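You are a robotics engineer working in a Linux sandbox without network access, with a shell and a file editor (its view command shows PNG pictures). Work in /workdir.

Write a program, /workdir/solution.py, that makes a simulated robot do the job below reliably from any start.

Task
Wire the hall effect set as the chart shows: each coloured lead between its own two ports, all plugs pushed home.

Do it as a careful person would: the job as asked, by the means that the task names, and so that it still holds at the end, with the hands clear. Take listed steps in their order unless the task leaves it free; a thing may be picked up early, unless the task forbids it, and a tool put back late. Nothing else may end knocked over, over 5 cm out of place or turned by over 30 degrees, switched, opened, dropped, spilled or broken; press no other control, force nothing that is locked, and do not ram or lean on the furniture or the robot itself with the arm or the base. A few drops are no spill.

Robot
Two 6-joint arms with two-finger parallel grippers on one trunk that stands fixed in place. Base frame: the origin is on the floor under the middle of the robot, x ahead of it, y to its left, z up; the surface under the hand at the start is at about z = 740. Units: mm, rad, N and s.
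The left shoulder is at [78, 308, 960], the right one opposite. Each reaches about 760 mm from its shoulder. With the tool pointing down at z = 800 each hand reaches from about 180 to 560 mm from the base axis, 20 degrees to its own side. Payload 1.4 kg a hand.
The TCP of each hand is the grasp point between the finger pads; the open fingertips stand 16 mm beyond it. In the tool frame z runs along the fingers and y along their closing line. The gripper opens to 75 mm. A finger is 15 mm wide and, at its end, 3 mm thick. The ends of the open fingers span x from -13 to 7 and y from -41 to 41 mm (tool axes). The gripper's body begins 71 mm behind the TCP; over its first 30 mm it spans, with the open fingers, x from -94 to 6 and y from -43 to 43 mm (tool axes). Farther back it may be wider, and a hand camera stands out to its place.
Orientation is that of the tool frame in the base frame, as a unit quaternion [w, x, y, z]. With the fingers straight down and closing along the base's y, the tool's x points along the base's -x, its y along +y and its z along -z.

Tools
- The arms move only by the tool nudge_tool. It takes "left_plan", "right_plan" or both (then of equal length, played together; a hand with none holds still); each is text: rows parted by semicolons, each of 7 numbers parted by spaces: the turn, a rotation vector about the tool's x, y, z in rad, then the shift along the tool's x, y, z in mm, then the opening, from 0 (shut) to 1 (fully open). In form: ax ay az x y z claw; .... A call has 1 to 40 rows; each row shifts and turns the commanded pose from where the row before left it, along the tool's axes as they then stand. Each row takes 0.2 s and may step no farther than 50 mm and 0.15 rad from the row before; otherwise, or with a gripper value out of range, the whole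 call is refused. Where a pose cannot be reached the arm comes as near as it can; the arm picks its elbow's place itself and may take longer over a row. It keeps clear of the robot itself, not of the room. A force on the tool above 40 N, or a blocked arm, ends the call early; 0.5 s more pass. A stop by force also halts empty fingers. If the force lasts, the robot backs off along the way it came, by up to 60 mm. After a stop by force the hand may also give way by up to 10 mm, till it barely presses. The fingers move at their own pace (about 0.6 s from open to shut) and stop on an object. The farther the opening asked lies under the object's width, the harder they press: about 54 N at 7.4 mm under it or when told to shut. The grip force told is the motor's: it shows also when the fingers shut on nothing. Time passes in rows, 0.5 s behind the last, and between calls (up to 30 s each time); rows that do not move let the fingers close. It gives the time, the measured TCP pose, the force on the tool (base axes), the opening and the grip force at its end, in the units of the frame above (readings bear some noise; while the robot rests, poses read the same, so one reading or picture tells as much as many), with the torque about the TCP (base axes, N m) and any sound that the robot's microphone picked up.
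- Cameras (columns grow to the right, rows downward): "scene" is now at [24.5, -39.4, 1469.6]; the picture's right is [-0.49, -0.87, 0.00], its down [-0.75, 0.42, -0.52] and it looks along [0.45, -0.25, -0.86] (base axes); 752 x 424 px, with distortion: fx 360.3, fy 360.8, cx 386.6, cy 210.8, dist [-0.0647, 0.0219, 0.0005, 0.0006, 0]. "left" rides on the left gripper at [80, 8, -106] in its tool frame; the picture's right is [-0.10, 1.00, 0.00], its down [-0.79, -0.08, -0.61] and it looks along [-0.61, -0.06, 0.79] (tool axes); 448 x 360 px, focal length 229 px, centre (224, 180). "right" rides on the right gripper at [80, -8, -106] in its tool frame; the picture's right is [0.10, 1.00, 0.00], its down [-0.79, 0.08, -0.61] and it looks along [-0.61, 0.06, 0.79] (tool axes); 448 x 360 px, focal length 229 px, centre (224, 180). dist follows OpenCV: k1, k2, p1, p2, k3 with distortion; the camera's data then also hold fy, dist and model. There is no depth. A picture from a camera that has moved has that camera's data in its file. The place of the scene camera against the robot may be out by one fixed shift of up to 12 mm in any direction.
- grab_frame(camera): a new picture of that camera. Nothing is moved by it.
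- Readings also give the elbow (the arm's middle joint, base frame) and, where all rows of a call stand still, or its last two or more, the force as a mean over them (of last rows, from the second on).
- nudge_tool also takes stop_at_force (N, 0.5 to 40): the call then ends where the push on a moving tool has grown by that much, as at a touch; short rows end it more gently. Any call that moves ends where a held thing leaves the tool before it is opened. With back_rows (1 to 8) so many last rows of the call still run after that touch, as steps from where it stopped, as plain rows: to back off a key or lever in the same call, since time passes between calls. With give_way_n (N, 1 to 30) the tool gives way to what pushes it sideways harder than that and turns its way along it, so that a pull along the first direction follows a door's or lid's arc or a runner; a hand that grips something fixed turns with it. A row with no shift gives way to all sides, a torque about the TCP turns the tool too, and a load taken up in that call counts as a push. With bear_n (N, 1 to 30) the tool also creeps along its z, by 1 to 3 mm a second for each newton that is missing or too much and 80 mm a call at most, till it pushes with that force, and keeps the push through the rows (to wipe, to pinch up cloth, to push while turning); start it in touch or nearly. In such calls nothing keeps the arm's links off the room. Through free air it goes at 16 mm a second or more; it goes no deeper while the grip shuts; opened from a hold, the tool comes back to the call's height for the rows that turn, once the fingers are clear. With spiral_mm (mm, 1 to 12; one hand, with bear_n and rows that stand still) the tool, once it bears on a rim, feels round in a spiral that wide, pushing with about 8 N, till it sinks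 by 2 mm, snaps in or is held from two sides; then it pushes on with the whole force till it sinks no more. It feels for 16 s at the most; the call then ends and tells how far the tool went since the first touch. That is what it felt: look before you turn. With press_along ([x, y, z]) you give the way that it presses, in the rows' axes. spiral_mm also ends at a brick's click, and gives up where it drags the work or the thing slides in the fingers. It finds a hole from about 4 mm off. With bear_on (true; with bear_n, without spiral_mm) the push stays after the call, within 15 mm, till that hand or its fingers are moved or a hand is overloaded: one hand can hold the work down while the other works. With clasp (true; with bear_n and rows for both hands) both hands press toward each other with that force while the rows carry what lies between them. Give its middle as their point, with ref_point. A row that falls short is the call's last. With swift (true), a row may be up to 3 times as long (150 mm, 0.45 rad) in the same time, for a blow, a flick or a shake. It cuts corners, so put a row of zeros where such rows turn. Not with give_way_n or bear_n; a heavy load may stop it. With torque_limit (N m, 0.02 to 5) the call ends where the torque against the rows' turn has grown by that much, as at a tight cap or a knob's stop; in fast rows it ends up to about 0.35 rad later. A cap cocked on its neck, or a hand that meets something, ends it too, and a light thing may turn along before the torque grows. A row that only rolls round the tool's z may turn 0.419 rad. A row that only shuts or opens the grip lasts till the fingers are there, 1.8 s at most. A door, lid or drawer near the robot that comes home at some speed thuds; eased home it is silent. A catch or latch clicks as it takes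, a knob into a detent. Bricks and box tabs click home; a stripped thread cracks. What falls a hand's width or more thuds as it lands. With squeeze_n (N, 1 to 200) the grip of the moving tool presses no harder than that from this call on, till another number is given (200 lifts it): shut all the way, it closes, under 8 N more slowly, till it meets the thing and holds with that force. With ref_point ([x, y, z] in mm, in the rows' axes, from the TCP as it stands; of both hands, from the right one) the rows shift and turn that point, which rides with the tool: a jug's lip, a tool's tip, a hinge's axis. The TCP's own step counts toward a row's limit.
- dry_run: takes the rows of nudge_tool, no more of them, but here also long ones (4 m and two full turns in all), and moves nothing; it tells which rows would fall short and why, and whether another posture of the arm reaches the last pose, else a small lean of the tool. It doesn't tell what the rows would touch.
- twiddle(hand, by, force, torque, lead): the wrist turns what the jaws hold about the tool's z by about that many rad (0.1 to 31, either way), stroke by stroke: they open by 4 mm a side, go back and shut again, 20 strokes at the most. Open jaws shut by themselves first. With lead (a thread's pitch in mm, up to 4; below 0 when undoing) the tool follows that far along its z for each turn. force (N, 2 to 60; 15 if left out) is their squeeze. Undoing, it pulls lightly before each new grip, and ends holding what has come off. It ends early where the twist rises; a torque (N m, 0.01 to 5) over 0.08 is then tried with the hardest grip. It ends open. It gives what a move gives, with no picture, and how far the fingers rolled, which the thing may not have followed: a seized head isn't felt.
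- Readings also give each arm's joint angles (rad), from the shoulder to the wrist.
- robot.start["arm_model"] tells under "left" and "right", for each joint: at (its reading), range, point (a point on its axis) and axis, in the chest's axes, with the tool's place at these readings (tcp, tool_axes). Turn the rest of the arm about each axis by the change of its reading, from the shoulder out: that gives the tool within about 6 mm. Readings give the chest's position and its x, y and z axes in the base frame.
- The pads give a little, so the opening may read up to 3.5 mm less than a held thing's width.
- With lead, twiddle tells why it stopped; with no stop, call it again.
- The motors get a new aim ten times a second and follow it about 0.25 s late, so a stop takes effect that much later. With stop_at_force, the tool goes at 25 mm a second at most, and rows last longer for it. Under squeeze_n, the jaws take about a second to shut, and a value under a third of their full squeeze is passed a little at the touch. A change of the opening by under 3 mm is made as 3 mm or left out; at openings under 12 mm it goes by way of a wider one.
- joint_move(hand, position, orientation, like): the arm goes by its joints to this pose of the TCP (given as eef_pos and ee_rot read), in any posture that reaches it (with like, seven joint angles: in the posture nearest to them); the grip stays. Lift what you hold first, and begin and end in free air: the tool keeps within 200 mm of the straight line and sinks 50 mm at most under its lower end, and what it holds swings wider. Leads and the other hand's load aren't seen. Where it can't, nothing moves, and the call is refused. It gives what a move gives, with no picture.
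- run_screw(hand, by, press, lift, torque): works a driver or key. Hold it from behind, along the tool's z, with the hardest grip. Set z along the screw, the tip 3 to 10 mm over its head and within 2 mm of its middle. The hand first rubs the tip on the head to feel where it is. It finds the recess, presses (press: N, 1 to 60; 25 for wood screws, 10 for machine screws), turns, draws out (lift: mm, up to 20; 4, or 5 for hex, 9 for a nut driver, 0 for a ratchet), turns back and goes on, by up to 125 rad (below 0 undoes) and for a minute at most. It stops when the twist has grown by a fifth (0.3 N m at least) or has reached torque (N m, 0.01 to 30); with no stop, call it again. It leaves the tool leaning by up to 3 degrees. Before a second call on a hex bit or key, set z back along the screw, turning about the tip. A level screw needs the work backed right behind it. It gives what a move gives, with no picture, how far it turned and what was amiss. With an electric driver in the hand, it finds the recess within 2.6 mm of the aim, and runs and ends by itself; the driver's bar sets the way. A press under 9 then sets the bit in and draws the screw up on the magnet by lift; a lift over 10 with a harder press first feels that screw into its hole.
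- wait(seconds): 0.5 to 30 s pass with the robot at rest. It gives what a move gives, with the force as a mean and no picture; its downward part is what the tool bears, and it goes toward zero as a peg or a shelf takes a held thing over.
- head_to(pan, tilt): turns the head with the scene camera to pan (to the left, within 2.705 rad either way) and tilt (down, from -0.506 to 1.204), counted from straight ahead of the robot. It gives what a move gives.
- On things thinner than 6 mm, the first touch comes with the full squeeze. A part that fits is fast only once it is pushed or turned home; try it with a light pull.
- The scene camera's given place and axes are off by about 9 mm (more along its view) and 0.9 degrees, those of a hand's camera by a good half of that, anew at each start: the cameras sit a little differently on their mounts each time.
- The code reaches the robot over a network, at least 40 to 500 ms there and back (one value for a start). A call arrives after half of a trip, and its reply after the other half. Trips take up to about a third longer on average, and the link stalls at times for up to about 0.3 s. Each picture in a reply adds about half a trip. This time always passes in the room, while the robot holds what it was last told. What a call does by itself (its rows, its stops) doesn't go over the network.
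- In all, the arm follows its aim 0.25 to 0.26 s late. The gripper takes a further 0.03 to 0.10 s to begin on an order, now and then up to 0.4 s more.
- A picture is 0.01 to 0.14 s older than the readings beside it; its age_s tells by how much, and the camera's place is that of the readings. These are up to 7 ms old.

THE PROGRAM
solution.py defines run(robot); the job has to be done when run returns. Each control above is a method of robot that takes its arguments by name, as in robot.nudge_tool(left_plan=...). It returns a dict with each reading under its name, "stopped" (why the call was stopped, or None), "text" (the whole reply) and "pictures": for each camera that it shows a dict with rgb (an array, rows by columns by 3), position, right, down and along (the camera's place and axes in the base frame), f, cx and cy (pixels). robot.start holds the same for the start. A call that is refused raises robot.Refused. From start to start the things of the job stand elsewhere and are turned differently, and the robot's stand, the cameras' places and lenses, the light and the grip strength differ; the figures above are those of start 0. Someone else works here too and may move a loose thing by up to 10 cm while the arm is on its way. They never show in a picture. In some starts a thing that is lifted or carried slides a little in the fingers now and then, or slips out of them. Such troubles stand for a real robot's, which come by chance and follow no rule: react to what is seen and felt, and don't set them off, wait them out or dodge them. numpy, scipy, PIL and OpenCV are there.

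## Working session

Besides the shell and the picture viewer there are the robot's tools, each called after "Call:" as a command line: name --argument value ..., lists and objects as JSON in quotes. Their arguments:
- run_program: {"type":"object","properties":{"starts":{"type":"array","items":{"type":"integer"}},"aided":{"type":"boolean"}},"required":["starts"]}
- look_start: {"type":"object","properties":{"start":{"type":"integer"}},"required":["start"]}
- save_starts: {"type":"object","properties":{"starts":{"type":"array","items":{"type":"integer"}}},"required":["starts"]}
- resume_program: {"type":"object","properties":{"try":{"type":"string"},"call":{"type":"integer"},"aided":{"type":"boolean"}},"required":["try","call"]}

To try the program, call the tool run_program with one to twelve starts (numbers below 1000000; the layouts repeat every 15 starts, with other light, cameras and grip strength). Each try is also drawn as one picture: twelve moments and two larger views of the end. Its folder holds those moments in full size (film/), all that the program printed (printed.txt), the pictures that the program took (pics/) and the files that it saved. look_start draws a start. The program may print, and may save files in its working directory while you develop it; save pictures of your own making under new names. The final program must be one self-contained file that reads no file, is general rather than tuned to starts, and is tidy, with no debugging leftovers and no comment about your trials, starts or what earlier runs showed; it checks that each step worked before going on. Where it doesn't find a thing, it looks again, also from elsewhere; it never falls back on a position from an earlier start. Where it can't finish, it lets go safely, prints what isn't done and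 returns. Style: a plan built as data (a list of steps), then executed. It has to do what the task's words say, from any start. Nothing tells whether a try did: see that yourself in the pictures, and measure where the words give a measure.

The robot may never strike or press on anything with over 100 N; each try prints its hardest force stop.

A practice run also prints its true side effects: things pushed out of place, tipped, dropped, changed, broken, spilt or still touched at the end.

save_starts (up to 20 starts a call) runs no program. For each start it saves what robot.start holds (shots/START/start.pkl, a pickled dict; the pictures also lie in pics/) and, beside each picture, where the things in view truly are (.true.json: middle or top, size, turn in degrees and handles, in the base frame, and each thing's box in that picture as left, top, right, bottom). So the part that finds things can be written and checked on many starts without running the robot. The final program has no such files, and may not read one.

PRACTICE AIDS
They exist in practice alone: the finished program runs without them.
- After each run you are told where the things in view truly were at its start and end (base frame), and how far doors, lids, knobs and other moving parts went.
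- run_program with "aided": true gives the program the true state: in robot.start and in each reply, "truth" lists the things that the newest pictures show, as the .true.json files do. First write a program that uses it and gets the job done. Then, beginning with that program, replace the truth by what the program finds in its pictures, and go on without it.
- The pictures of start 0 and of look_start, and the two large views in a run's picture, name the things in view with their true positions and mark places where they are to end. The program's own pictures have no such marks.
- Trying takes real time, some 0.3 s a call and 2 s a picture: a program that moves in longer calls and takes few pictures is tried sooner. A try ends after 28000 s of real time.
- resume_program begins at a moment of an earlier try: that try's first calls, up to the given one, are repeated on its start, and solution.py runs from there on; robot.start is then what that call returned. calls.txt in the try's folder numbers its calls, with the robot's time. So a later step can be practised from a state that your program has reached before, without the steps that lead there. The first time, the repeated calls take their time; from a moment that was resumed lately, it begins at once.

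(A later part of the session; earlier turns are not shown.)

```bash
cd /workdir && cat src/d_plugs.py
```

```text
# ---------------------------------------------------------------- leads and plugs in pictures

# A plug's frame has its origin in the middle of the sleeve and its x axis toward the pin.
SLEEVE_RADIUS, SLEEVE_END, PIN_TIP, BOOT_END = 5.5, 15.0, 31.0, -25.0
CORD_RADIUS, CORD_LENGTH, CORD_STEP = 2.0, 350.0, 5.0
HUES = {"red": (2, 0.95), "yellow": (50, 1.0), "green": (132, 0.48), "blue": (-138, 0.78)}   # degrees, strength
COLOURS = [*HUES, "white", "black"]


def plain_ground(rgb, mask, window):
    """The colour of the plain surface that fills most of the mask, with its shading but without thin things on it."""
    overall = np.median(rgb[mask] if mask.any() else rgb.reshape(-1, 3), axis=0)
    local = cv2.medianBlur(np.where(mask[..., None], rgb, overall).astype(np.uint8), window).astype(np.float32)
    return np.maximum(cv2.blur(local, (window // 3, window // 3)), 0.3 * overall + 1).astype(np.float32)


def chroma(rgb, hue):
    """How far the colours go toward a hue (in degrees), and how far aside from it."""
    a, b = rgb[..., 0] - (rgb[..., 1] + rgb[..., 2]) / 2, (rgb[..., 1] - rgb[..., 2]) * 0.866
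    cos, sin = math.cos(math.radians(hue)), math.sin(math.radians(hue))
    return a * cos + b * sin, np.abs(b * cos - a * sin)


def colour_shares(rgb, ground):
    """For each lead colour, how much of each pixel has it (0 to 1), against a grey ground."""
    ratio = rgb / ground
    light = ratio.mean(axis=-1)
    shares = {}
    for colour, (hue, strength) in HUES.items():
        toward, aside = chroma(ratio, hue)
        shares[colour] = (toward - 1.7 * np.maximum(aside - 0.04, 0) - 0.08) / (0.7 * strength)
    tint = np.hypot(*chroma(ratio, 0))
    brightest = np.clip(255 / ground.mean(axis=-1) - 1, 0.18, 0.6)
    shares["white"] = (ratio.min(axis=-1) - 1.05) / (0.65 * brightest) - np.maximum(tint - 0.25 * light, 0) * 4
    shares["black"] = (0.72 - light) / 0.32 - np.maximum(tint - 0.1, 0) * 6
    return {colour: np.clip(share, 0, 1).astype(np.float32) for colour, share in shares.items()}


def table_mask(view, hidden=0.0):
    """Where a picture shows the table in front of the boxes and beside them."""
    boxes = outline_mask(view, [grid([-1, BOX_DEPTH], [-ROW_END, ROW_END], [0, BOX_HEIGHT])])
    rows, columns = np.indices(view.grey.shape)
    rays = view.rays(np.stack([columns, rows], axis=-1))
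    reach = view.frame[0, 3] + rays[..., 0] * view.frame[2, 3] / np.maximum(-rays[..., 2], 1e-3)
    return (rays[..., 2] < -0.1) & (reach < BOX_DEPTH) & (boxes + hidden == 0)


def table_shares(view, window, hidden=0.0):
    """The colour shares of what lies on the table; not a number elsewhere."""
    on_table = table_mask(view, hidden)
    shares = colour_shares(view.rgb, plain_ground(view.rgb, on_table, window))
    return {colour: np.where(on_table, share, np.nan) for colour, share in shares.items()}


def read_chart(view):
    """The two ports of each colour, from the row of twelve dots on the chart behind the boxes; None if it is unclear."""
    slots = np.array([0, 1, 2, 4, 5, 6, 7, 8, 9, 11, 12, 13.0])
    sheet = sample(view.rgb, view.project(plane_grid(np.array([220.0, 330, 380]), -LEFT, -UP, np.arange(0, 660, 2.0), np.arange(0, 310, 2.0))))
    middle = sheet[30:130, 90:240].reshape(-1, 3)
    paper = np.median(middle[middle.sum(axis=1) >= np.median(middle.sum(axis=1))], axis=0)
    shares = colour_shares(sheet, np.broadcast_to(paper + 1, sheet.shape))
    inked = [colour for colour in COLOURS if colour != "white"]
    dots = np.stack([cv2.GaussianBlur(shares[colour], (0, 0), 2.0) for colour in inked], axis=-1)
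    spots = np.vstack([peaks(dots[..., k], 0.3, 7)[:10, ::-1] for k in range(len(inked))]).astype(float)
    lines = [a + (slots - first)[:, None] * (b - a) / apart
             for a, b in itertools.permutations(spots, 2) for apart in range(4, 14)
             if 12 < (b[0] - a[0]) / apart < 20 and abs(b[1] - a[1]) < 0.12 * (b[0] - a[0])
             for first in slots if first + apart in slots]
    if not lines:
        return None
    values = np.stack([sample(dots[..., k].copy(), np.array(lines)) for k in range(len(inked))], axis=-1)
    best = values[np.sort(values, axis=1)[:, -2:].sum(axis=(1, 2)).argmax()]
    names = [inked[ink.argmax()] if ink.max() > 0.3 else "white" for ink in best]
    chart = {colour: [port for port, name in enumerate(names) if name == colour] for colour in COLOURS}
    return chart if all(len(ports) == 2 for ports in chart.values()) else None


def plug_probes(eyes, slack):
    """Points inside and outside a plug's outline, in its frame, for cameras at eyes (in that frame).

    Gives the points (cameras by points by 3) and, for each, its part of the outline and its sign.
    """
    distance = np.linalg.norm(eyes, axis=1, keepdims=True)
    across = np.linalg.norm(eyes[:, 1:], axis=1, keepdims=True)
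    toward = eyes * [0, 1, 1] / across
    side = np.cross([1.0, 0, 0], toward)
    stretch = slack * distance / across
    behind = np.where(eyes[:, :1] < 0, 1.0, -1.0)
    points, parts, signs = [], [], []

    def add(part, sign, along, aside, raised=0.0):
        points.append(np.array([1.0, 0, 0]) * along + side * aside + toward * raised)
        parts.append(part)
        signs.append(sign)

    for way in (-1, 1):
        for along in (-12, -6, 0, 6, 12):
            add("side", 1, along, way * (SLEEVE_RADIUS - slack))
            add("side", -1, along, way * (SLEEVE_RADIUS + slack))
            add("core", 1, along, way * 1.5)
        for aside in (2.6, 3.6):
            rim = behind * math.sqrt(SLEEVE_RADIUS ** 2 - aside ** 2)
            add("front", 1, SLEEVE_END - stretch, way * aside, rim)
            add("front", -1, SLEEVE_END + stretch, way * aside, rim)
        for along in (20, 26):
            add("ahead", -1, along + stretch, way * 3.2, behind * 4)
        for along, radius in ((-19, 3.9), (-23, 3.1)):
            add("boot", 1, along, way * max(radius - slack, 0))
            add("boot", -1, along, way * (radius + slack), -behind * 2)
    for along in (36, 42):
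        add("ahead", -1, along + stretch, 0)
    for along in (-27, -31):
        add("cord", 1, along, 0)
    return np.stack(points, axis=1), np.array(parts), np.array(signs)


PART_WEIGHTS = {"side": 0.3, "core": 0.22, "front": 0.2, "boot": 0.16, "cord": 0.12, "ahead": 0.25}


def plug_scores(view, share, origins, rotations, slack):
    """How well plugs at these poses fit a colour's share of the picture; 1 is a perfect fit."""
    eyes = np.einsum("nij,ni->nj", rotations, view.frame[:3, 3] - origins)
    probes, parts, signs = plug_probes(eyes, slack)
    values = sample(share, view.project(origins[:, None] + probes @ rotations.transpose(0, 2, 1)), np.nan)
    values = np.where(np.isnan(values), 0.3, values)
    weights = np.array([sign * PART_WEIGHTS[part] / np.sum((parts == part) & (signs == sign))
                        for part, sign in zip(parts, signs)])
    return values @ weights


def trace_cord(view, share, start, yaw, length):
    """Points, CORD_STEP apart, along the cord that leaves a point of the table in a direction, as far as it is seen."""
    paths, yaws, scores, seen = np.array([[[*start[:2], CORD_RADIUS]]]), np.array([yaw]), np.zeros(1), np.ones((1, 1))
    for _ in range(int(length / CORD_STEP)):
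        parents, bends = grid(np.arange(len(paths)), np.linspace(-0.6, 0.6, 9)).T
        parents = parents.astype(int)
        yaws = yaws[parents] + bends
        ends = paths[parents, -1] + yaw_rotations(yaws)[:, :, 0] * CORD_STEP
        values = np.minimum(np.nan_to_num(sample(share, view.project(ends), np.nan), nan=0.25), 0.8)
        again = np.linalg.norm(paths[parents, :-4] - ends[:, None], axis=2) < 5
        scores = scores[parents] + values * ~again.any(axis=1) - 1.5 * bends ** 2
        order = np.argsort(-scores)
        cells = np.round(np.c_[ends[order, :2] / 2, yaws[order] / 0.25])
        kept = order[np.sort(np.unique(cells, axis=0, return_index=True)[1])[:80]]
        paths = np.concatenate([paths[parents[kept]], ends[kept, None]], axis=1)
        yaws, scores, seen = yaws[kept], scores[kept], np.c_[seen[parents[kept]], values[kept]]
    return paths[0, :np.cumsum(seen[0] - 0.35).argmax() + 1]


class Plug:
    """A plug as seen lying on the table."""

    name, radius, lead = "plug", SLEEVE_RADIUS, 0.0
    widths = (8.0, 11.6)          # what the opening reads with it held

    def __init__(self, colour, position, yaw, score=1.0):
        self.colour, self.position, self.yaw, self.score = colour, np.asarray(position, float), wrap(yaw), score
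        self.frame = level_pose(*position, yaw)

    def __repr__(self):
        return f"{self.colour} {self.name} at {self.position[0]:.0f}, {self.position[1]:.0f}, turned {math.degrees(self.yaw):.0f}"

    def cord(self, view, share, length):
        return trace_cord(view, share, apply(self.frame, AHEAD * BOOT_END), self.yaw + math.pi, length)

    def seen_in(self, view, share):
        """The same plug as a closer picture shows it; None if it is not there."""
        x, y, _ = self.position
        near = [plug for plug in find_plugs(view, share, self.colour, table_area(x - 45, x + 45, y - 45, y + 45), 4, self.yaw)
                if plug.score > 0.55 and abs(wrap(plug.yaw - self.yaw)) < 0.6]
        return min(near, key=lambda plug: np.linalg.norm(plug.position - self.position), default=None)

    def laid(self, place):
        """Where it lies when the plug lies at a place."""
        return place


class Cord(Plug):
    """A straight bit of cord on the table, headed toward its loose plug, whose middle is lead mm further along."""

    name, radius, widths = "cord", CORD_RADIUS, (1.0, 4.6)

    def __init__(self, colour, position, yaw, score, lead):
        super().__init__(colour, position, yaw, score)
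        self.lead = lead

    def seen_in(self, view, share):
        asides, turns = grid(np.arange(-20, 21.0), np.arange(-0.6, 0.61, 0.1)).T
        middles = apply(self.frame, LEFT * asides[:, None])
        probes = grid(np.arange(-12, 13, 4.0), [-5, -0.7, 0.7, 5], [0]) @ yaw_rotations(self.yaw + turns).transpose(0, 2, 1)
        values = np.nan_to_num(sample(share, view.project(middles[:, None] + probes))).reshape(len(turns), -1, 4)
        scores = values.mean(axis=1) @ [-0.5, 0.5, 0.5, -0.5]
        best = (scores - np.abs(asides) / 70 - np.abs(turns) / 5).argmax()
        return Cord(self.colour, middles[best], self.yaw + turns[best], scores[best], self.lead) if scores[best] > 0.5 else None

    def laid(self, place):
        return Cord(self.colour, place.position - heading(place.yaw) * 0.9 * min(self.lead, 130), place.yaw, 1.0, self.lead)


def fit_lying_plug(view, share, colour, position, yaws, span):
    """The best fitting plug within span mm of a position, from rough to fine."""
    pixel = np.linalg.norm(position - view.frame[:3, 3]) / view.focal[0]
    steps = np.linspace(-1, 1, 5)
    for fine in (0, 1, 2, 3):
        slack = max(0.9 * pixel, (2.6, 1.8, 1.2, 0.9)[fine])
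        tries = grid(steps * span, steps * span * (0.6 if fine else 0.5), yaws)
        rotations = yaw_rotations(tries[:, 2])
        origins = position + rotations[:, :, 0] * tries[:, :1] + rotations[:, :, 1] * tries[:, 1:2]
        scores = plug_scores(view, share, origins, rotations, slack)
        best = scores.argmax()
        position, yaw = origins[best], tries[best, 2]
        yaws, span = yaw + steps * (0.16, 0.08, 0.04, 0.0)[fine], (3.6, 1.8, 0.9, 0.0)[fine]
    score = plug_scores(view, share, position[None], yaw_rotations(np.array([yaw])), max(1.2 * pixel, 1.8))[0]
    return Plug(colour, position, yaw, float(score))


def find_plugs(view, share, colour, area, most, likely_yaw=None):
    """Plugs of one colour that lie in an area (a grid of points 1 mm apart), the best fit first; the cord tells which end is which."""
    flat = np.nan_to_num(sample(share, view.project(area)))
    disc = cv2.getStructuringElement(cv2.MORPH_ELLIPSE, (11, 11)).astype(np.float32)
    thick = cv2.filter2D(flat, -1, disc / disc.sum())
    stout = cv2.GaussianBlur(np.maximum(thick - 0.45, 0), (0, 0), 5) * (thick > 0.45)
    stout *= cv2.blur(flat, (41, 41)) < 0.7

    def merit(plug):
        expected = 0 if likely_yaw is None else math.cos(plug.yaw - likely_yaw)
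        return plug.score + 0.025 * len(plug.cord(view, share, 50)) + 0.08 * expected

    plugs = []
    for row, column in peaks(stout, 0.02, 13)[:most]:
        plug = fit_lying_plug(view, share, colour, area[row, column], np.radians(np.arange(0, 360, 12.0)), 7.0)
        if plug.score > 0.3:
            plugs += [plug, fit_lying_plug(view, share, colour, plug.position, plug.yaw + math.pi + np.linspace(-0.2, 0.2, 3), 10.0)]
    kept = []
    for plug in sorted(plugs, key=merit, reverse=True):
        if all(abs(along) > 30 or abs(aside) > 8 for along, aside, _ in (apply(inverse(k.frame), plug.position) for k in kept)):
            kept.append(plug)
    return kept


def table_area(x_from, x_to, y_from, y_to):
    """Points 1 mm apart at the height of a lying plug's axis."""
    return plane_grid(UP * SLEEVE_RADIUS, LEFT, AHEAD, np.arange(y_from, y_to), np.arange(x_from, x_to))


def clutter(view, shares, piece, points, slop):
    """How much of other things lies at points around a plug or cord (given in its frame)."""
    pixels = view.project(apply(piece.frame, points))
    others = np.max([np.nan_to_num(sample(share, pixels)) for colour, share in shares.items() if colour != piece.colour], axis=0)
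    own = np.nan_to_num(sample(shares[piece.colour], pixels)) * (np.abs(points[..., 1]) > piece.radius + 2 * slop)
    return np.clip(np.maximum(others, own) * 2 - 0.5, 0, 1)


# The edges of a held plug: place along it, radius, degrees to both sides of its top, weight, and whether they are on its outline.
HELD_EDGES = [(14.5, 5.4, (7, 25, 43, 60), 1.6, 1), (11, 5.4, (90,), 0.2, 1), (-15, 5.4, (10, 35, 60), 0.3, 0),
              (-15, 5.4, (90, 110, 130), 0.3, 1), (-20, 3.5, (100,), 0.12, 1), (-23, 3.1, (100,), 0.12, 1),
              (-25, 2.9, (100, 130), 0.3, 1), (-25, 2.9, (12, 40), 0.2, 0), (-30, 1.9, (90,), 0.5, 1)]


def likeness(ratio, colour):
    """How like a lead's colour each pixel is, in light or shade; ratio is the picture over the table's colour."""
    if colour not in HUES:
        return np.log(ratio.min(axis=-1) + 0.1) if colour == "white" else -np.log(ratio.max(axis=-1) + 0.1)
    toward, aside = chroma(ratio / (ratio.mean(axis=-1, keepdims=True) + 0.15), HUES[colour][0])
    return np.clip((toward - aside) / HUES[colour][1], 0, 1.5)


def fit_held_plug(view, ground, colour, held):
    """The pose in the tool frame, near held, at which a plug fits the picture of the hand that holds it, and how well."""
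    along, radius, angle, weight, outline = np.array([(x, r, math.radians(way * a), w / len(angles), on) for x, r, angles, w, on in HELD_EDGES
                                                      for a in angles for way in (-1, 1)]).T
    inner, outer = (np.c_[along, (radius + d) * np.sin(angle), (radius + d) * np.cos(angle)] for d in (-0.72, 0.72))
    beyond = np.vstack([grid([SLEEVE_END], [-3, 0, 3], [8, 10.5])[:6 * (colour != "black")], grid([-28], [-4, 4], [0]), grid([-32], [-4, 4], [0])])
    like, light = likeness(view.rgb / ground, colour), np.log(view.grey + 15)
    share = colour_shares(view.rgb, np.broadcast_to(ground, view.rgb.shape))[colour]
    sight = unit(-apply(inverse(held), view.frame[:3, 3]) * [1, 0, 1])
    ways = np.array([np.cross(sight, LEFT), sight, LEFT])
    tries = grid(np.arange(-9, 9.1, 0.75), [0], [-0.5, 0.5], np.arange(-0.45, 0.37, 0.03), [0])
    for span in (1, 1, 0.5, 0.25, 0):
        rotations = np.array([turn([0, -pitch, yaw]) for pitch, yaw in tries[:, 3:]])
        inside, outside, clear = (view.project(apply(held, (tries[:, :3] @ ways)[:, None] + points @ rotations.transpose(0, 2, 1)))
                                  for points in (inner, outer, beyond))
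        edges = np.abs(sample(light, inside) - sample(light, outside))
        steps = np.where((outline == 0) | ((along > 14) & (colour not in HUES)), edges, sample(like, inside) - sample(like, outside))
        fits = (0.55 * steps / (np.abs(steps) + 0.4) + 0.45 * edges / (edges + 0.4)) @ weight / weight.sum() - 0.04 * sample(share, clear).sum(axis=1)
        best = (fits - 0.02 * np.log1p((tries / [1.5, 3, 0.8, 0.04, 0.04]) ** 2).sum(axis=1)).argmax()
        found = held @ pose(tries[best, :3] @ ways, rotations[best])
        tries = tries[best] + grid(*[[-span, 0, span]] * 5) * [0.6, 3, 0.6, 0.03, 0.06]
    return found, fits[best]


class Survey:
    """What a scene picture shows of the leads."""

    def __init__(self, view):
        self.view, self.shares = view, table_shares(view, 15)
        pixels = view.project(table_area(-340, 0, -420, 420)[::4, ::4])
        self.maps = {colour: np.nan_to_num(sample(cv2.dilate(np.nan_to_num(share), np.ones((2, 2))), pixels)) > 0.45
                     for colour, share in self.shares.items()}

    def plugs(self, colour):
        """The loose plugs of a colour, the surest first; beyond the mat only those whose cord is seen, and no white ones."""
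        side, front = (MAT_END - 12, MAT_FRONT + 12) if colour == "white" else (MAT_END + 80, MAT_FRONT - 20)
        found = find_plugs(self.view, self.shares[colour], colour, table_area(front, 60, -side, side), 10)
        return [plug for plug in found if plug.score > 0.5 and (plug.position[0] < -20 or abs(plug.position[1]) > ROW_END)
                and (abs(plug.position[1]) < MAT_END - 10 or len(plug.cord(self.view, self.shares[colour], 100)) > 18)]

    def cords(self, colour, plugs, anchors):
        """Straight bits of a lead's cord, traced from its loose plugs or, where none is seen, from the port that holds it."""
        share = self.shares[colour]
        traces = [(plug.cord(self.view, share, 200), -BOOT_END) for plug in plugs]
        for anchor in [] if plugs else anchors:
            start = self.view.on_plane(self.view.project(anchor), np.zeros(3), UP)
            points = trace_cord(self.view, share, start, math.pi, CORD_LENGTH)
            traces.append((points[:15:-1], CORD_LENGTH - BOOT_END - len(points) * CORD_STEP))
        found = []
        for points, lead in traces:
            for k in range(3, len(points) - 3, 2):
                before, after = (math.atan2(*(points[n] - points[n + 3])[1::-1]) for n in (k - 3, k))
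                bend = wrap(after - before)
                if abs(bend) < 0.6 and 55 <= lead + k * CORD_STEP <= 240:
                    found.append(Cord(colour, points[k], before + bend / 2, 0.7 - abs(bend) / 2, lead + k * CORD_STEP))
        return found

    def is_filled(self, port, colour):
        """Whether the boot and cord of a plug of this colour stand out of a port."""
        points = PORTS[port] + grid([-36, -42, -48, -54], np.arange(-18, 19.0), [-1]).reshape(4, -1, 3)
        return np.nan_to_num(sample(self.shares[colour], self.view.project(points))).max(axis=1).mean() > 0.35

    def touches(self, colour, others):
        near = ndimage.binary_dilation(self.maps[colour], iterations=2)
        return any((near & self.maps[other])[4:-8].sum() > 1 for other in others)

    def crowding(self, colour, points):
        """How thickly the other leads lie about these points of the table."""
        others = np.any([cells for name, cells in self.maps.items() if name != colour], axis=0).astype(np.float32)
        return sample(cv2.GaussianBlur(others, (0, 0), 3.2), (points[..., 1::-1] + [420, 340]) / 4, 1.0)
```

```bash
cd /workdir && cat src/e_arm.py src/f_plan.py
```

```text
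# ---------------------------------------------------------------- the arms

JOINTS = [0, 1, 3, 4, 5, 6]                                            # places of the real joints in the readings
STIFFNESS = np.array([80e3, 80e3, 80e3, 10e3, 10e3, 10e3])             # N mm / rad
FRICTION_LAG = np.array([0.007, 0.026, 0.019, 0.026, 0.018, 0.016])    # rad, first guess of what a joint trails by
JOINT_TOLERANCE = np.array([0.0008, 0.001, 0.001, 0.002, 0.002, 0.006])
JOINT_MARGIN = np.array([0.1, 0.1, 0.1, 0.14, 0.14, 0.16])
STRAIGHT_ELBOW = 0.62                                                  # rad, the elbow is kept more bent than this
FULL_OPENING = 75.0
OFFSET, GAIN, PLAY, LOCAL, MOUNT, BENCH = (slice(k, k + 6) for k in range(0, 36, 6))
ERROR_SPREAD = np.r_[[0.025, 0.04, 0.04, 0.06, 0.06, 0.06], [0.025] * 6, [0.0015] * 6,
                     [0.002, 0.0015, 0.0015, 0.003, 0.003, 0.003], [4, 4, 4, 0.007, 0.007, 0.007], [22, 18, 3, 0.001, 0.001, 0.018]]


class Trouble(Exception):
    """A step did not work out; the message says what was seen or felt."""


class Chain:
    """Kinematics of one arm in the base frame."""

    def __init__(self, model, chest):
        self.axes = np.array([unit(model["axis"][j]) for j in JOINTS])
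        self.points = np.array([model["point"][j] for j in JOINTS]) + chest
        self.zero = np.array([model["at"][j] for j in JOINTS])
        u, _, vt = np.linalg.svd(np.array(model["tool_axes"]).T)
        self.tool = pose(np.array(model["tcp"]) + chest, u @ vt)
        self.low, self.high = np.array([model["range"][j] for j in JOINTS]).T

    def frames(self, q):
        """Tool pose, joint axes and points on them."""
        rotation, shift = np.eye(3), np.zeros(3)
        axes, points = np.empty((6, 3)), np.empty((6, 3))
        for j in range(6):
            axes[j], points[j] = rotation @ self.axes[j], rotation @ self.points[j] + shift
            rotation = rotation @ turn(self.axes[j] * (q[j] - self.zero[j]))
            shift = points[j] - rotation @ self.points[j]
        return pose(shift, rotation) @ self.tool, axes, points

    def forward(self, q):
        return self.frames(q)[0]

    def jacobian(self, q):
        tool, axes, points = self.frames(q)
        return tool, np.vstack([np.cross(axes, tool[:3, 3] - points).T, axes.T])

    def solve(self, target, q):
        """Joint angles for a pose, in the posture of q; None where they would come near a limit."""
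        q = np.array(q, float)
        for _ in range(18):
            tool, jacobian = self.jacobian(q)
            step = np.linalg.lstsq(jacobian, difference(target, tool), rcond=None)[0]
            size = np.abs(step).max()
            q += step * min(1.0, 0.5 / max(size, 1e-9))
            q[2] = max(q[2], STRAIGHT_ELBOW)
            if size < 1e-4:
                return q if np.all((q > self.low + JOINT_MARGIN) & (q < self.high - JOINT_MARGIN)) else None
        return None


class Calibration:
    """A Kalman filter over what makes an arm's readings differ from where it is on the bench.

    Each joint has an offset, a gain error, some play, and a local error that fades as the arm travels.
    """

    def __init__(self, chain, camera, middle):
        self.chain, self.camera, self.middle = chain, camera, middle
        self.bench = np.eye(4)
        self.errors = np.zeros(len(ERROR_SPREAD))
        self.errors[PLAY] = 0.002
        self.doubt = np.diag(ERROR_SPREAD ** 2)

    def joints(self, errors, q, taken_up):
        return q + errors[OFFSET] + errors[LOCAL] + errors[GAIN] * (q - self.middle) - errors[PLAY] * taken_up

    def reading(self, joints, taken_up):
        errors = self.errors
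        return (joints - errors[OFFSET] - errors[LOCAL] + errors[GAIN] * self.middle + errors[PLAY] * taken_up) / (1 + errors[GAIN])

    def bench_pose(self, errors):
        return self.bench @ small_pose(errors[BENCH])

    def tool(self, errors, q, taken_up):
        return inverse(self.bench_pose(errors)) @ self.chain.forward(self.joints(errors, q, taken_up))

    def mount(self, errors):
        return self.camera @ small_pose(errors[MOUNT])

    def travel(self, angle):
        kept = np.ones(len(self.errors))
        kept[LOCAL] = math.exp(-angle / 0.5)
        self.errors = self.errors * kept
        self.doubt = self.doubt * np.outer(kept, kept) + np.diag(ERROR_SPREAD ** 2 * (1 - kept ** 2))

    def spread(self, measure):
        """Standard deviations of a function of the errors."""
        root = np.linalg.cholesky(self.doubt)
        value = measure(self.errors)
        return np.linalg.norm([(measure(self.errors + 0.01 * column) - value) * 100 for column in root.T], axis=0)

    def learn(self, misfit, limit=5.0):
        """Takes in a measurement, given as its misfit in standard deviations, unless it is too far from all that is known."""
        root = np.linalg.cholesky(self.doubt)
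        fit = least_squares(lambda z: np.r_[z, misfit(self.errors + root @ z)], np.zeros(len(root)), method="lm", max_nfev=400)
        count = len(fit.fun) - len(root)
        if 2 * fit.cost > limit ** 2 + 2 * count:
            return False
        self.errors = self.errors + root @ fit.x
        self.doubt = root @ np.linalg.inv(fit.jac.T @ fit.jac) @ root.T
        return True


class Arm:
    """One arm, steered in the bench frame, with its errors and its friction made up for joint by joint."""

    def __init__(self, robot, side):
        self.robot, self.side, self.outward = robot, side, 1 if side == "left" else -1
        self.chain = Chain(robot.start["arm_model"][side], np.round(robot.start["chest position"]))
        self.read(robot.start)
        self.command, self.opening = self.q.copy(), FULL_OPENING
        self.lag = {1: FRICTION_LAG.copy(), -1: -FRICTION_LAG}
        self.sounds, self.sockets, self.other = [], {}, None
        self.middle = self.chain.solve(pose([430, self.outward * 170, 800], hand_rotation(0, 0.5)), [0.3, 0.4, 1.9, 0.4, 1.6, 0])
        self.parked = self.chain.solve(pose([230, self.outward * 480, 980], hand_rotation(self.outward * 0.6, 0)), self.middle)
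        camera = inverse(self.chain.forward(self.q)) @ camera_pose(robot.start["pictures"][side])
        self.calibration = Calibration(self.chain, camera, self.middle)

    # where the arm is

    def read(self, reply):
        """Takes in the readings; the tool's pose is read more finely than the joints, so it refines them."""
        self.reply = reply
        q = np.array(reply[self.side + "_joint angles"])[JOINTS]
        tool, jacobian = self.chain.jacobian(q)
        read = pose(reply[self.side + "_eef_pos"], from_quaternion(reply[self.side + "_ee_rot"]))
        weights = np.array([10, 10, 10, 1000, 1000, 1000.0])
        rows = np.vstack([jacobian * weights[:, None], np.eye(6) * 1200])
        self.q = q + np.linalg.lstsq(rows, np.r_[difference(read, tool) * weights, np.zeros(6)], rcond=None)[0]
        self.width = reply[self.side + "_grip_width"]

    @property
    def taken_up(self):
        """To which side each joint's play is taken up."""
        return np.clip((self.command - self.q) / FRICTION_LAG * 2, -1, 1)

    @property
    def joints(self):
        return self.calibration.joints(self.calibration.errors, self.q, self.taken_up)

    @property
    def tool(self):
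        return self.calibration.tool(self.calibration.errors, self.q, self.taken_up)

    @property
    def mount(self):
        return self.calibration.mount(self.calibration.errors)

    @property
    def bench(self):
        return self.calibration.bench_pose(self.calibration.errors)

    def solve(self, tool, near=None):
        return self.chain.solve(self.bench @ tool, self.middle if near is None else near)

    # commands

    def rows(self, commands, longest=1.0):
        """Rows of nudge_tool that lead the commanded pose through these joint angles."""
        rows, last = [], self.chain.forward(self.command)
        for command in commands:
            start, goal = last, self.chain.forward(command)
            step = difference(goal, start) / longest
            count = max(1, math.ceil(max(np.linalg.norm(step[:3]) / 48, np.linalg.norm(step[3:]) / 0.145)))
            for k in range(1, count + 1):
                following = between(start, goal, k / count)
                local = inverse(last) @ following
                numbers = [*turn_vector(local[:3, :3]), *local[:3, 3], self.opening / FULL_OPENING]
                rows.append(" ".join(f"{n:.6f}" for n in numbers))
                last = following
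        return rows

    def play(self, commands):
        """Runs the commands; where the robot cuts them short, takes up its command anew and raises Trouble."""
        commands = [np.clip(c, self.chain.low + 0.005, self.chain.high - 0.005) for c in commands]
        rows, before = self.rows(commands), self.q
        for first in range(0, len(rows), 40):
            self.read(self.robot.nudge_tool(**{self.side + "_plan": ";".join(rows[first:first + 40])}))
            lines = self.reply["text"].splitlines()
            self.sounds += [line for line in lines if line.startswith("heard")]
            amiss = self.reply["stopped"] or next((line for line in lines if "out of reach" in line), None)
            if amiss:
                self.hold_here()
                raise Trouble(f"{self.side} arm: {amiss}")
        self.command = commands[-1]
        self.calibration.travel(np.linalg.norm(self.q - before))

    def has_heard(self, word):
        return any(word in sound for sound in self.sounds)

    def hold_here(self):
        """Makes the pose where the arm is its commanded pose; the robot does the same to the other arm."""
        tool = self.chain.forward(self.q)
        self.command = self.q.copy()
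        try:
            self.read(self.robot.joint_move(hand=self.side, position=[float(v) for v in tool[:3, 3]],
                                            orientation=to_quaternion(tool[:3, :3]),
                                            like=self.reply[self.side + "_joint angles"]))
        except self.robot.Refused as refusal:
            print(f"{self.side} arm: {refusal}")
        self.other.read(self.reply)
        self.other.command = self.other.q.copy()

    def lead(self, path):
        """Commands that make the joints follow a path, each ahead of it by its lag, and the way each joint goes last."""
        commands, command, expected, ways = [], self.command.copy(), self.joints, np.zeros(6, int)
        for joints in path:
            moving = np.abs(joints - expected) > JOINT_TOLERANCE
            ways = np.where(moving, np.sign(joints - expected), ways)
            command = np.where(moving, self.command_for(joints, ways), command)
            expected = np.where(moving, joints, expected)
            commands.append(command)
        return commands, ways

    def command_for(self, joints, ways):
        return self.calibration.reading(joints, ways) + np.where(ways > 0, self.lag[1], self.lag[-1]) * np.abs(ways)

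    def follow(self, path, rest=1):
        """Follows a path of joint angles; where it comes to rest, the joints' lags are learnt anew."""
        before = self.q
        commands, ways = self.lead(path)
        self.play(commands + commands[-1:] * rest)
        if rest:
            for way in (1, -1):
                seen = way * np.clip(way * (self.command - self.q), 0.3 * FRICTION_LAG, 2 * FRICTION_LAG)
                moved = (ways == way) & (way * (self.q - before) > 0.004) & (way * (path[-1] - path[len(path) // 2]) >= 0)
                self.lag[way] = np.where(moved, 0.4 * self.lag[way] + 0.6 * seen, self.lag[way])

    def route(self, waypoints, start=None):
        """Joint angles along straight lines through waypoints (poses or joint angles); None if one is out of reach."""
        path = [self.joints if start is None else start]
        for waypoint in waypoints:
            first, last = path[-1], waypoint if waypoint.ndim == 1 else self.solve(waypoint)
            if last is None:
                return None
            ends = self.chain.forward(first), self.chain.forward(last)
            count = math.ceil(np.linalg.norm(difference(*ends)[:3]) / 70)
            for share in np.arange(1, count) / max(count, 1):
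                plain = first + (last - first) * share
                straight = self.chain.solve(pose(between(*ends, share)[:3, 3], self.chain.forward(plain)[:3, :3]), plain)
                path.append(plain if straight is None or np.abs(straight - plain).max() > 0.6 else straight)
            path.append(last)

    def timed(self, path, speed):
        """A path cut into rows, eased in and out; speed is the top speed in mm a second."""
        tools = [self.chain.forward(joints) for joints in path]
        steps = [difference(b, a) for a, b in zip(tools, tools[1:])]
        lengths = np.r_[0, np.cumsum([max(np.linalg.norm(s[:3]), 330 * np.linalg.norm(s[3:]), 1e-6) for s in steps])]
        count = math.ceil(lengths[-1] / (speed * 0.2)) + 2
        pace = np.minimum(np.minimum(np.arange(1, count + 1) / 2, np.arange(count, 0, -1) / 3), 1)
        along = np.cumsum(pace) / pace.sum() * lengths[-1]
        return np.stack([np.interp(along, lengths, angles) for angles in np.transpose(path)], axis=1)

    def move(self, *waypoints, speed=220.0, rest=1):
        path = self.route(waypoints)
        if path is None:
            raise Trouble(f"{self.side} arm cannot reach {np.round(waypoints[-1][:3, 3])}")
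        self.follow(self.timed(path, speed), rest)

    def can_move(self, *waypoints):
        """Whether the waypoints are in reach, with the arm clear of the robot itself."""
        path = self.route(waypoints)
        if path is None:
            return False
        readings = [self.calibration.reading(joints, 0) for joints in path[1::-(-len(path) // 30)]] + [self.calibration.reading(path[-1], 0)]
        return "fall short" not in self.robot.dry_run(**{self.side + "_plan": ";".join(self.rows(readings, 20))})["text"]

    def press(self, tools, way, force, point):
        """Goes through poses against a contact at a point of the tool, pushing with force N along way."""
        way, joints, ways, commands = self.bench[:3, :3] @ way, self.joints, self.taken_up, []
        for tool in tools:
            last, joints = joints, self.solve(tool, joints)
            if joints is None:
                raise Trouble(f"{self.side} arm is at the end of its reach")
            frame, jacobian = self.chain.jacobian(joints)
            motion = np.linalg.solve(jacobian, np.r_[way, 0, 0, 0]) + (joints - last if commands else 0)
            ways = np.where(np.abs(motion) > 2e-4, np.sign(motion), ways)
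            load = jacobian.T @ np.r_[way, np.cross(frame[:3, :3] @ point, way)] * force / STIFFNESS
            commands.append(self.command_for(joints, ways) + load)
        self.play(commands * 2 if len(commands) == 1 else commands)

    def relax(self):
        """Eases off any push."""
        self.play([self.command + (self.q - self.command) * share for share in (0.4, 0.75, 1.0)])

    def grip(self, opening):
        self.opening = opening
        self.play([self.command] * 2)

    def learn_table(self, q, taken_up):
        """Refines the calibration by readings at which the fingertips stood on the table."""
        self.calibration.learn(lambda errors: apply(self.calibration.tool(errors, q, taken_up), FINGER_TIP * [1, 0, 1])[2:] / 1.2, 3.0)

    # looking

    def look(self, open_ports, empty=True):
        """A picture of the hand's camera in the bench frame; the sockets and fingertips in it refine the calibration."""
        calibration, q, taken_up = self.calibration, self.q, self.taken_up
        view = View(self.robot.grab_frame(camera=self.side)["pictures"][self.side], self.mount)

        def camera(errors):
            return calibration.tool(errors, q, taken_up) @ calibration.mount(errors)

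        if empty:
            spread = calibration.spread(lambda errors: view.moved(calibration.mount(errors)).project(FINGER_TIP)).max()
            tips = find_fingertips(view, self.width, int(min(4 + 3 * spread, 22)))
            points = np.array([on_finger(FINGER_TIP, self.width, way) for way in tips])
            if tips:
                calibration.learn(lambda errors: (view.moved(calibration.mount(errors)).project(points) - list(tips.values())).ravel() / 0.7)
        hidden = hand_mask(view.moved(self.mount), self.width)
        view = view.moved(camera(calibration.errors))
        ahead = view.frame[:3, 3] * [0, 1, 0] + UP * PORT_HEIGHT
        doubt = 0.015 + 3.5 * calibration.spread(lambda errors: unit(apply(inverse(camera(errors)), ahead))).max()
        steps = int(calibration.spread(lambda errors: camera(errors)[:1, 3])[0] / 7)
        self.sockets = max((find_sockets(view.moved(shifted(view.frame, AHEAD * 17 * step)), hidden, open_ports, doubt)
                            for step in sorted(range(-steps, steps + 1), key=abs)), key=len)
        ports, pixels = list(self.sockets), list(self.sockets.values())
        enough = len(ports) >= (1 if doubt < 0.06 else 2 if doubt < 0.12 else 4) and (doubt < 0.12 or len(set(ON_STAGE[ports])) == 2)
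        if not (enough and calibration.learn(lambda errors: (view.moved(camera(errors)).project(PORTS[ports]) - pixels).ravel() / 0.6)):
            self.sockets = {}
        return view.moved(camera(calibration.errors)), hidden


# ---------------------------------------------------------------- choosing grips and places

BEST_TILT, TILTS = 0.5, (0.5, 0.6, 0.4, 0.7, 0.3)
PIN = AHEAD * PIN_TIP
NEAREST_CAMERA = 196.0        # mm ahead of the trunk's axis that a low hand's camera has to stay


def hand_is_clear(tool, opening, filled):
    """Whether the hand keeps off the boxes and off the plugs in the filled ports."""
    shares = np.linspace(0, 1, 6)[:, None, None]
    edges = [np.vstack([FINGER_END[:4], FINGER_ROOT[:4]]), np.vstack([FINGER_END[[6, 7, 4, 5]], FINGER_ROOT[[7, 5, 6, 4]]])]
    finger = (edges[0] * shares + edges[1] * (1 - shares)).reshape(-1, 3)
    camera = grid([62, 98], [-24, 24], [-122, -90])
    x, y, z = apply(tool, np.vstack([on_finger(finger, opening, 1), on_finger(finger, opening, -1), PALM, camera])).T
    boxes = (x > -4) & (np.abs(y) < ROW_END + 4) & (z < BOX_HEIGHT + 4 + 45 * ((np.abs(y) < 25) & (x > 25)))
    plugs = [(np.abs(y - PORTS[port, 1]) < 9) & (x > -75) & (z < PORT_HEIGHT + 9) for port in filled]
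    return not (boxes.any() or np.any(plugs))


class Grip:
    """A way for an arm to take a lying plug: from behind it, or backward, with the hand over its pin."""

    def __init__(self, arm, plug, tilt, backward=False):
        self.arm, self.plug, self.tilt, self.backward = arm, plug, tilt, backward
        self.along = 5.0 if backward else -11.0 - 15 * max(BEST_TILT - tilt, 0)
        self.aside, self.opening = 0.0, 22.0
        self.cost = 6 * abs(tilt - BEST_TILT) + 1.5 * backward

    def tool(self, raised=0.0):
        """The tool's pose with the fingertips so far over the table."""
        rotation = hand_rotation(self.plug.yaw + math.pi * self.backward, self.tilt)
        x, y, _ = apply(self.plug.frame, [self.along, self.aside, 0])
        return pose([x, y, raised - (rotation @ FINGER_TIP)[2]], rotation)

    def held(self, tool=None):
        """The plug's pose in the tool frame once the fingers, standing on the table, have closed on it."""
        tool = self.tool() if tool is None else shifted(tool, -UP * apply(tool, FINGER_TIP * [1, 0, 1])[2])
        lying = inverse(tool) @ self.plug.frame
        axis, side = unit(lying[:3, 0] * [1, 0, 1]), LEFT * np.sign(lying[1, 1])
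        return pose(lying[:3, 3] * [1, 0, 1], np.array([axis, side, np.cross(axis, side)]).T)

    def is_possible(self, filled):
        arm = self.arm
        if not hand_is_clear(self.tool(), self.opening, filled):
            return False
        joints = [arm.solve(self.tool(raised)) for raised in (-4, 60)]
        if any(q is None for q in joints):
            return False
        self.cost += 3 * max(1.0 - joints[0][2], 0) + 0.5 * abs(joints[0][5])
        return apply(arm.chain.forward(arm.calibration.reading(joints[0], 0)), arm.mount[:3, 3])[0] > NEAREST_CAMERA

    def avoid(self, view, shares, slop):
        """Shifts and narrows the grip away from cords beside the plug; gives the risk that remains."""
        alongs, asides = np.arange(-34, 35.0), np.arange(-22, 23.0)
        around = clutter(view, shares, self.plug, grid(alongs, asides, [-3.0]).reshape(len(alongs), len(asides), 3))
        options = []
        for shift in (0, -3, -6, 3, 7) if self.backward else (0, -3, -6):
            forward = (alongs - self.along - shift) * (-1 if self.backward else 1)
            under = np.clip(np.minimum(forward + 2, 12 - forward) / slop + 1, 0, 1)
            risks, gaps = [], []
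            for way in (1, -1):
                swept = [(np.max(around * under[:, None] * (way * asides > 6.5) * np.clip((gap + 2 - way * asides) / slop + 1, 0, 1)) * 10
                          + 6 * math.exp((SLEEVE_RADIUS - gap) / 1.7) + 0.02 * gap, gap) for gap in (8.0, 9.0, 10.5, 12.5)]
                risks.append(min(swept)[0])
                gaps.append(min(swept)[1])
            options.append((sum(risks) + 0.1 * abs(shift), shift, gaps))
        risk, shift, (left, right) = min(options)
        self.along, self.aside, self.opening = self.along + shift, (left - right) / 2, left + right
        across = around[alongs > -14][:, np.abs(asides) < 3].mean(axis=1).max()
        return risk + 3 * across


def aimed(held, port, roll, depth, shift=(0.0, 0.0), lean=(0.0, 0.0)):
    """The tool's pose with the held plug's pin so deep in a port, the hand rolled about the pin and leant about its tip."""
    return pose(PORTS[port] + [depth, *shift], turn([0, *lean]) @ turn([roll, 0, 0])) @ pose(-PIN) @ inverse(held)


def roll_for(arm, held, port):
    """The roll toward its own side with which an arm reaches a port at ease, and its cost; None if it cannot."""
    options = []
    for roll in (0.0, 0.2, 0.4, 0.55):
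        joints = arm.solve(aimed(held, port, -arm.outward * roll, 22))
        if joints is not None and joints[2] > 0.75:
            options.append((4 * roll + 12 * max(1.1 - joints[2], 0), -arm.outward * roll))
    return min(options)[::-1] if options else None


def laying_path(grip, tail, toward):
    """Tool poses that let the hanging plug down at tail and lay its cord behind it, bending toward a point."""
    arm = grip.arm
    side = math.copysign(1, apply(inverse(tail.frame), toward)[1])
    shoulder = apply(inverse(arm.bench), arm.chain.points[0])
    poses = []
    for height, back, aside, tilt in ((465, 0, 0, 1.2), (420, 0, 0, 1.2), (385, 40, 0, 1.1), (325, 105, 0, 1.0),
                                      (255, 130, 35, 0.8), (175, 100, 90, 0.65)):
        point = apply(tail.frame, [24 - back, side * aside, height - SLEEVE_RADIUS])
        yaw = math.atan2(*(point - shoulder)[1::-1]) * min(height / 420, 1)
        poses.append(pose(point + heading(yaw) * (-45 if grip.backward else 32), hand_rotation(yaw, tilt)))
    return poses


def raising_path(arm, tool):
    """Tool poses that lift a lead straight up from where its plug was taken, as far as the arm reaches."""
    shoulder = apply(inverse(arm.bench), arm.chain.points[0])
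    place = tool[:3, 3] * [1, 1, 0]
    yaw = math.atan2(*(place - shoulder)[1::-1])
    poses = [pose(place + UP * height, hand_rotation(yaw, tilt)) for height, tilt in ((200, 0.7), (340, 0.95), (465, 1.2))]
    return [p for p in poses if arm.solve(p) is not None]
```

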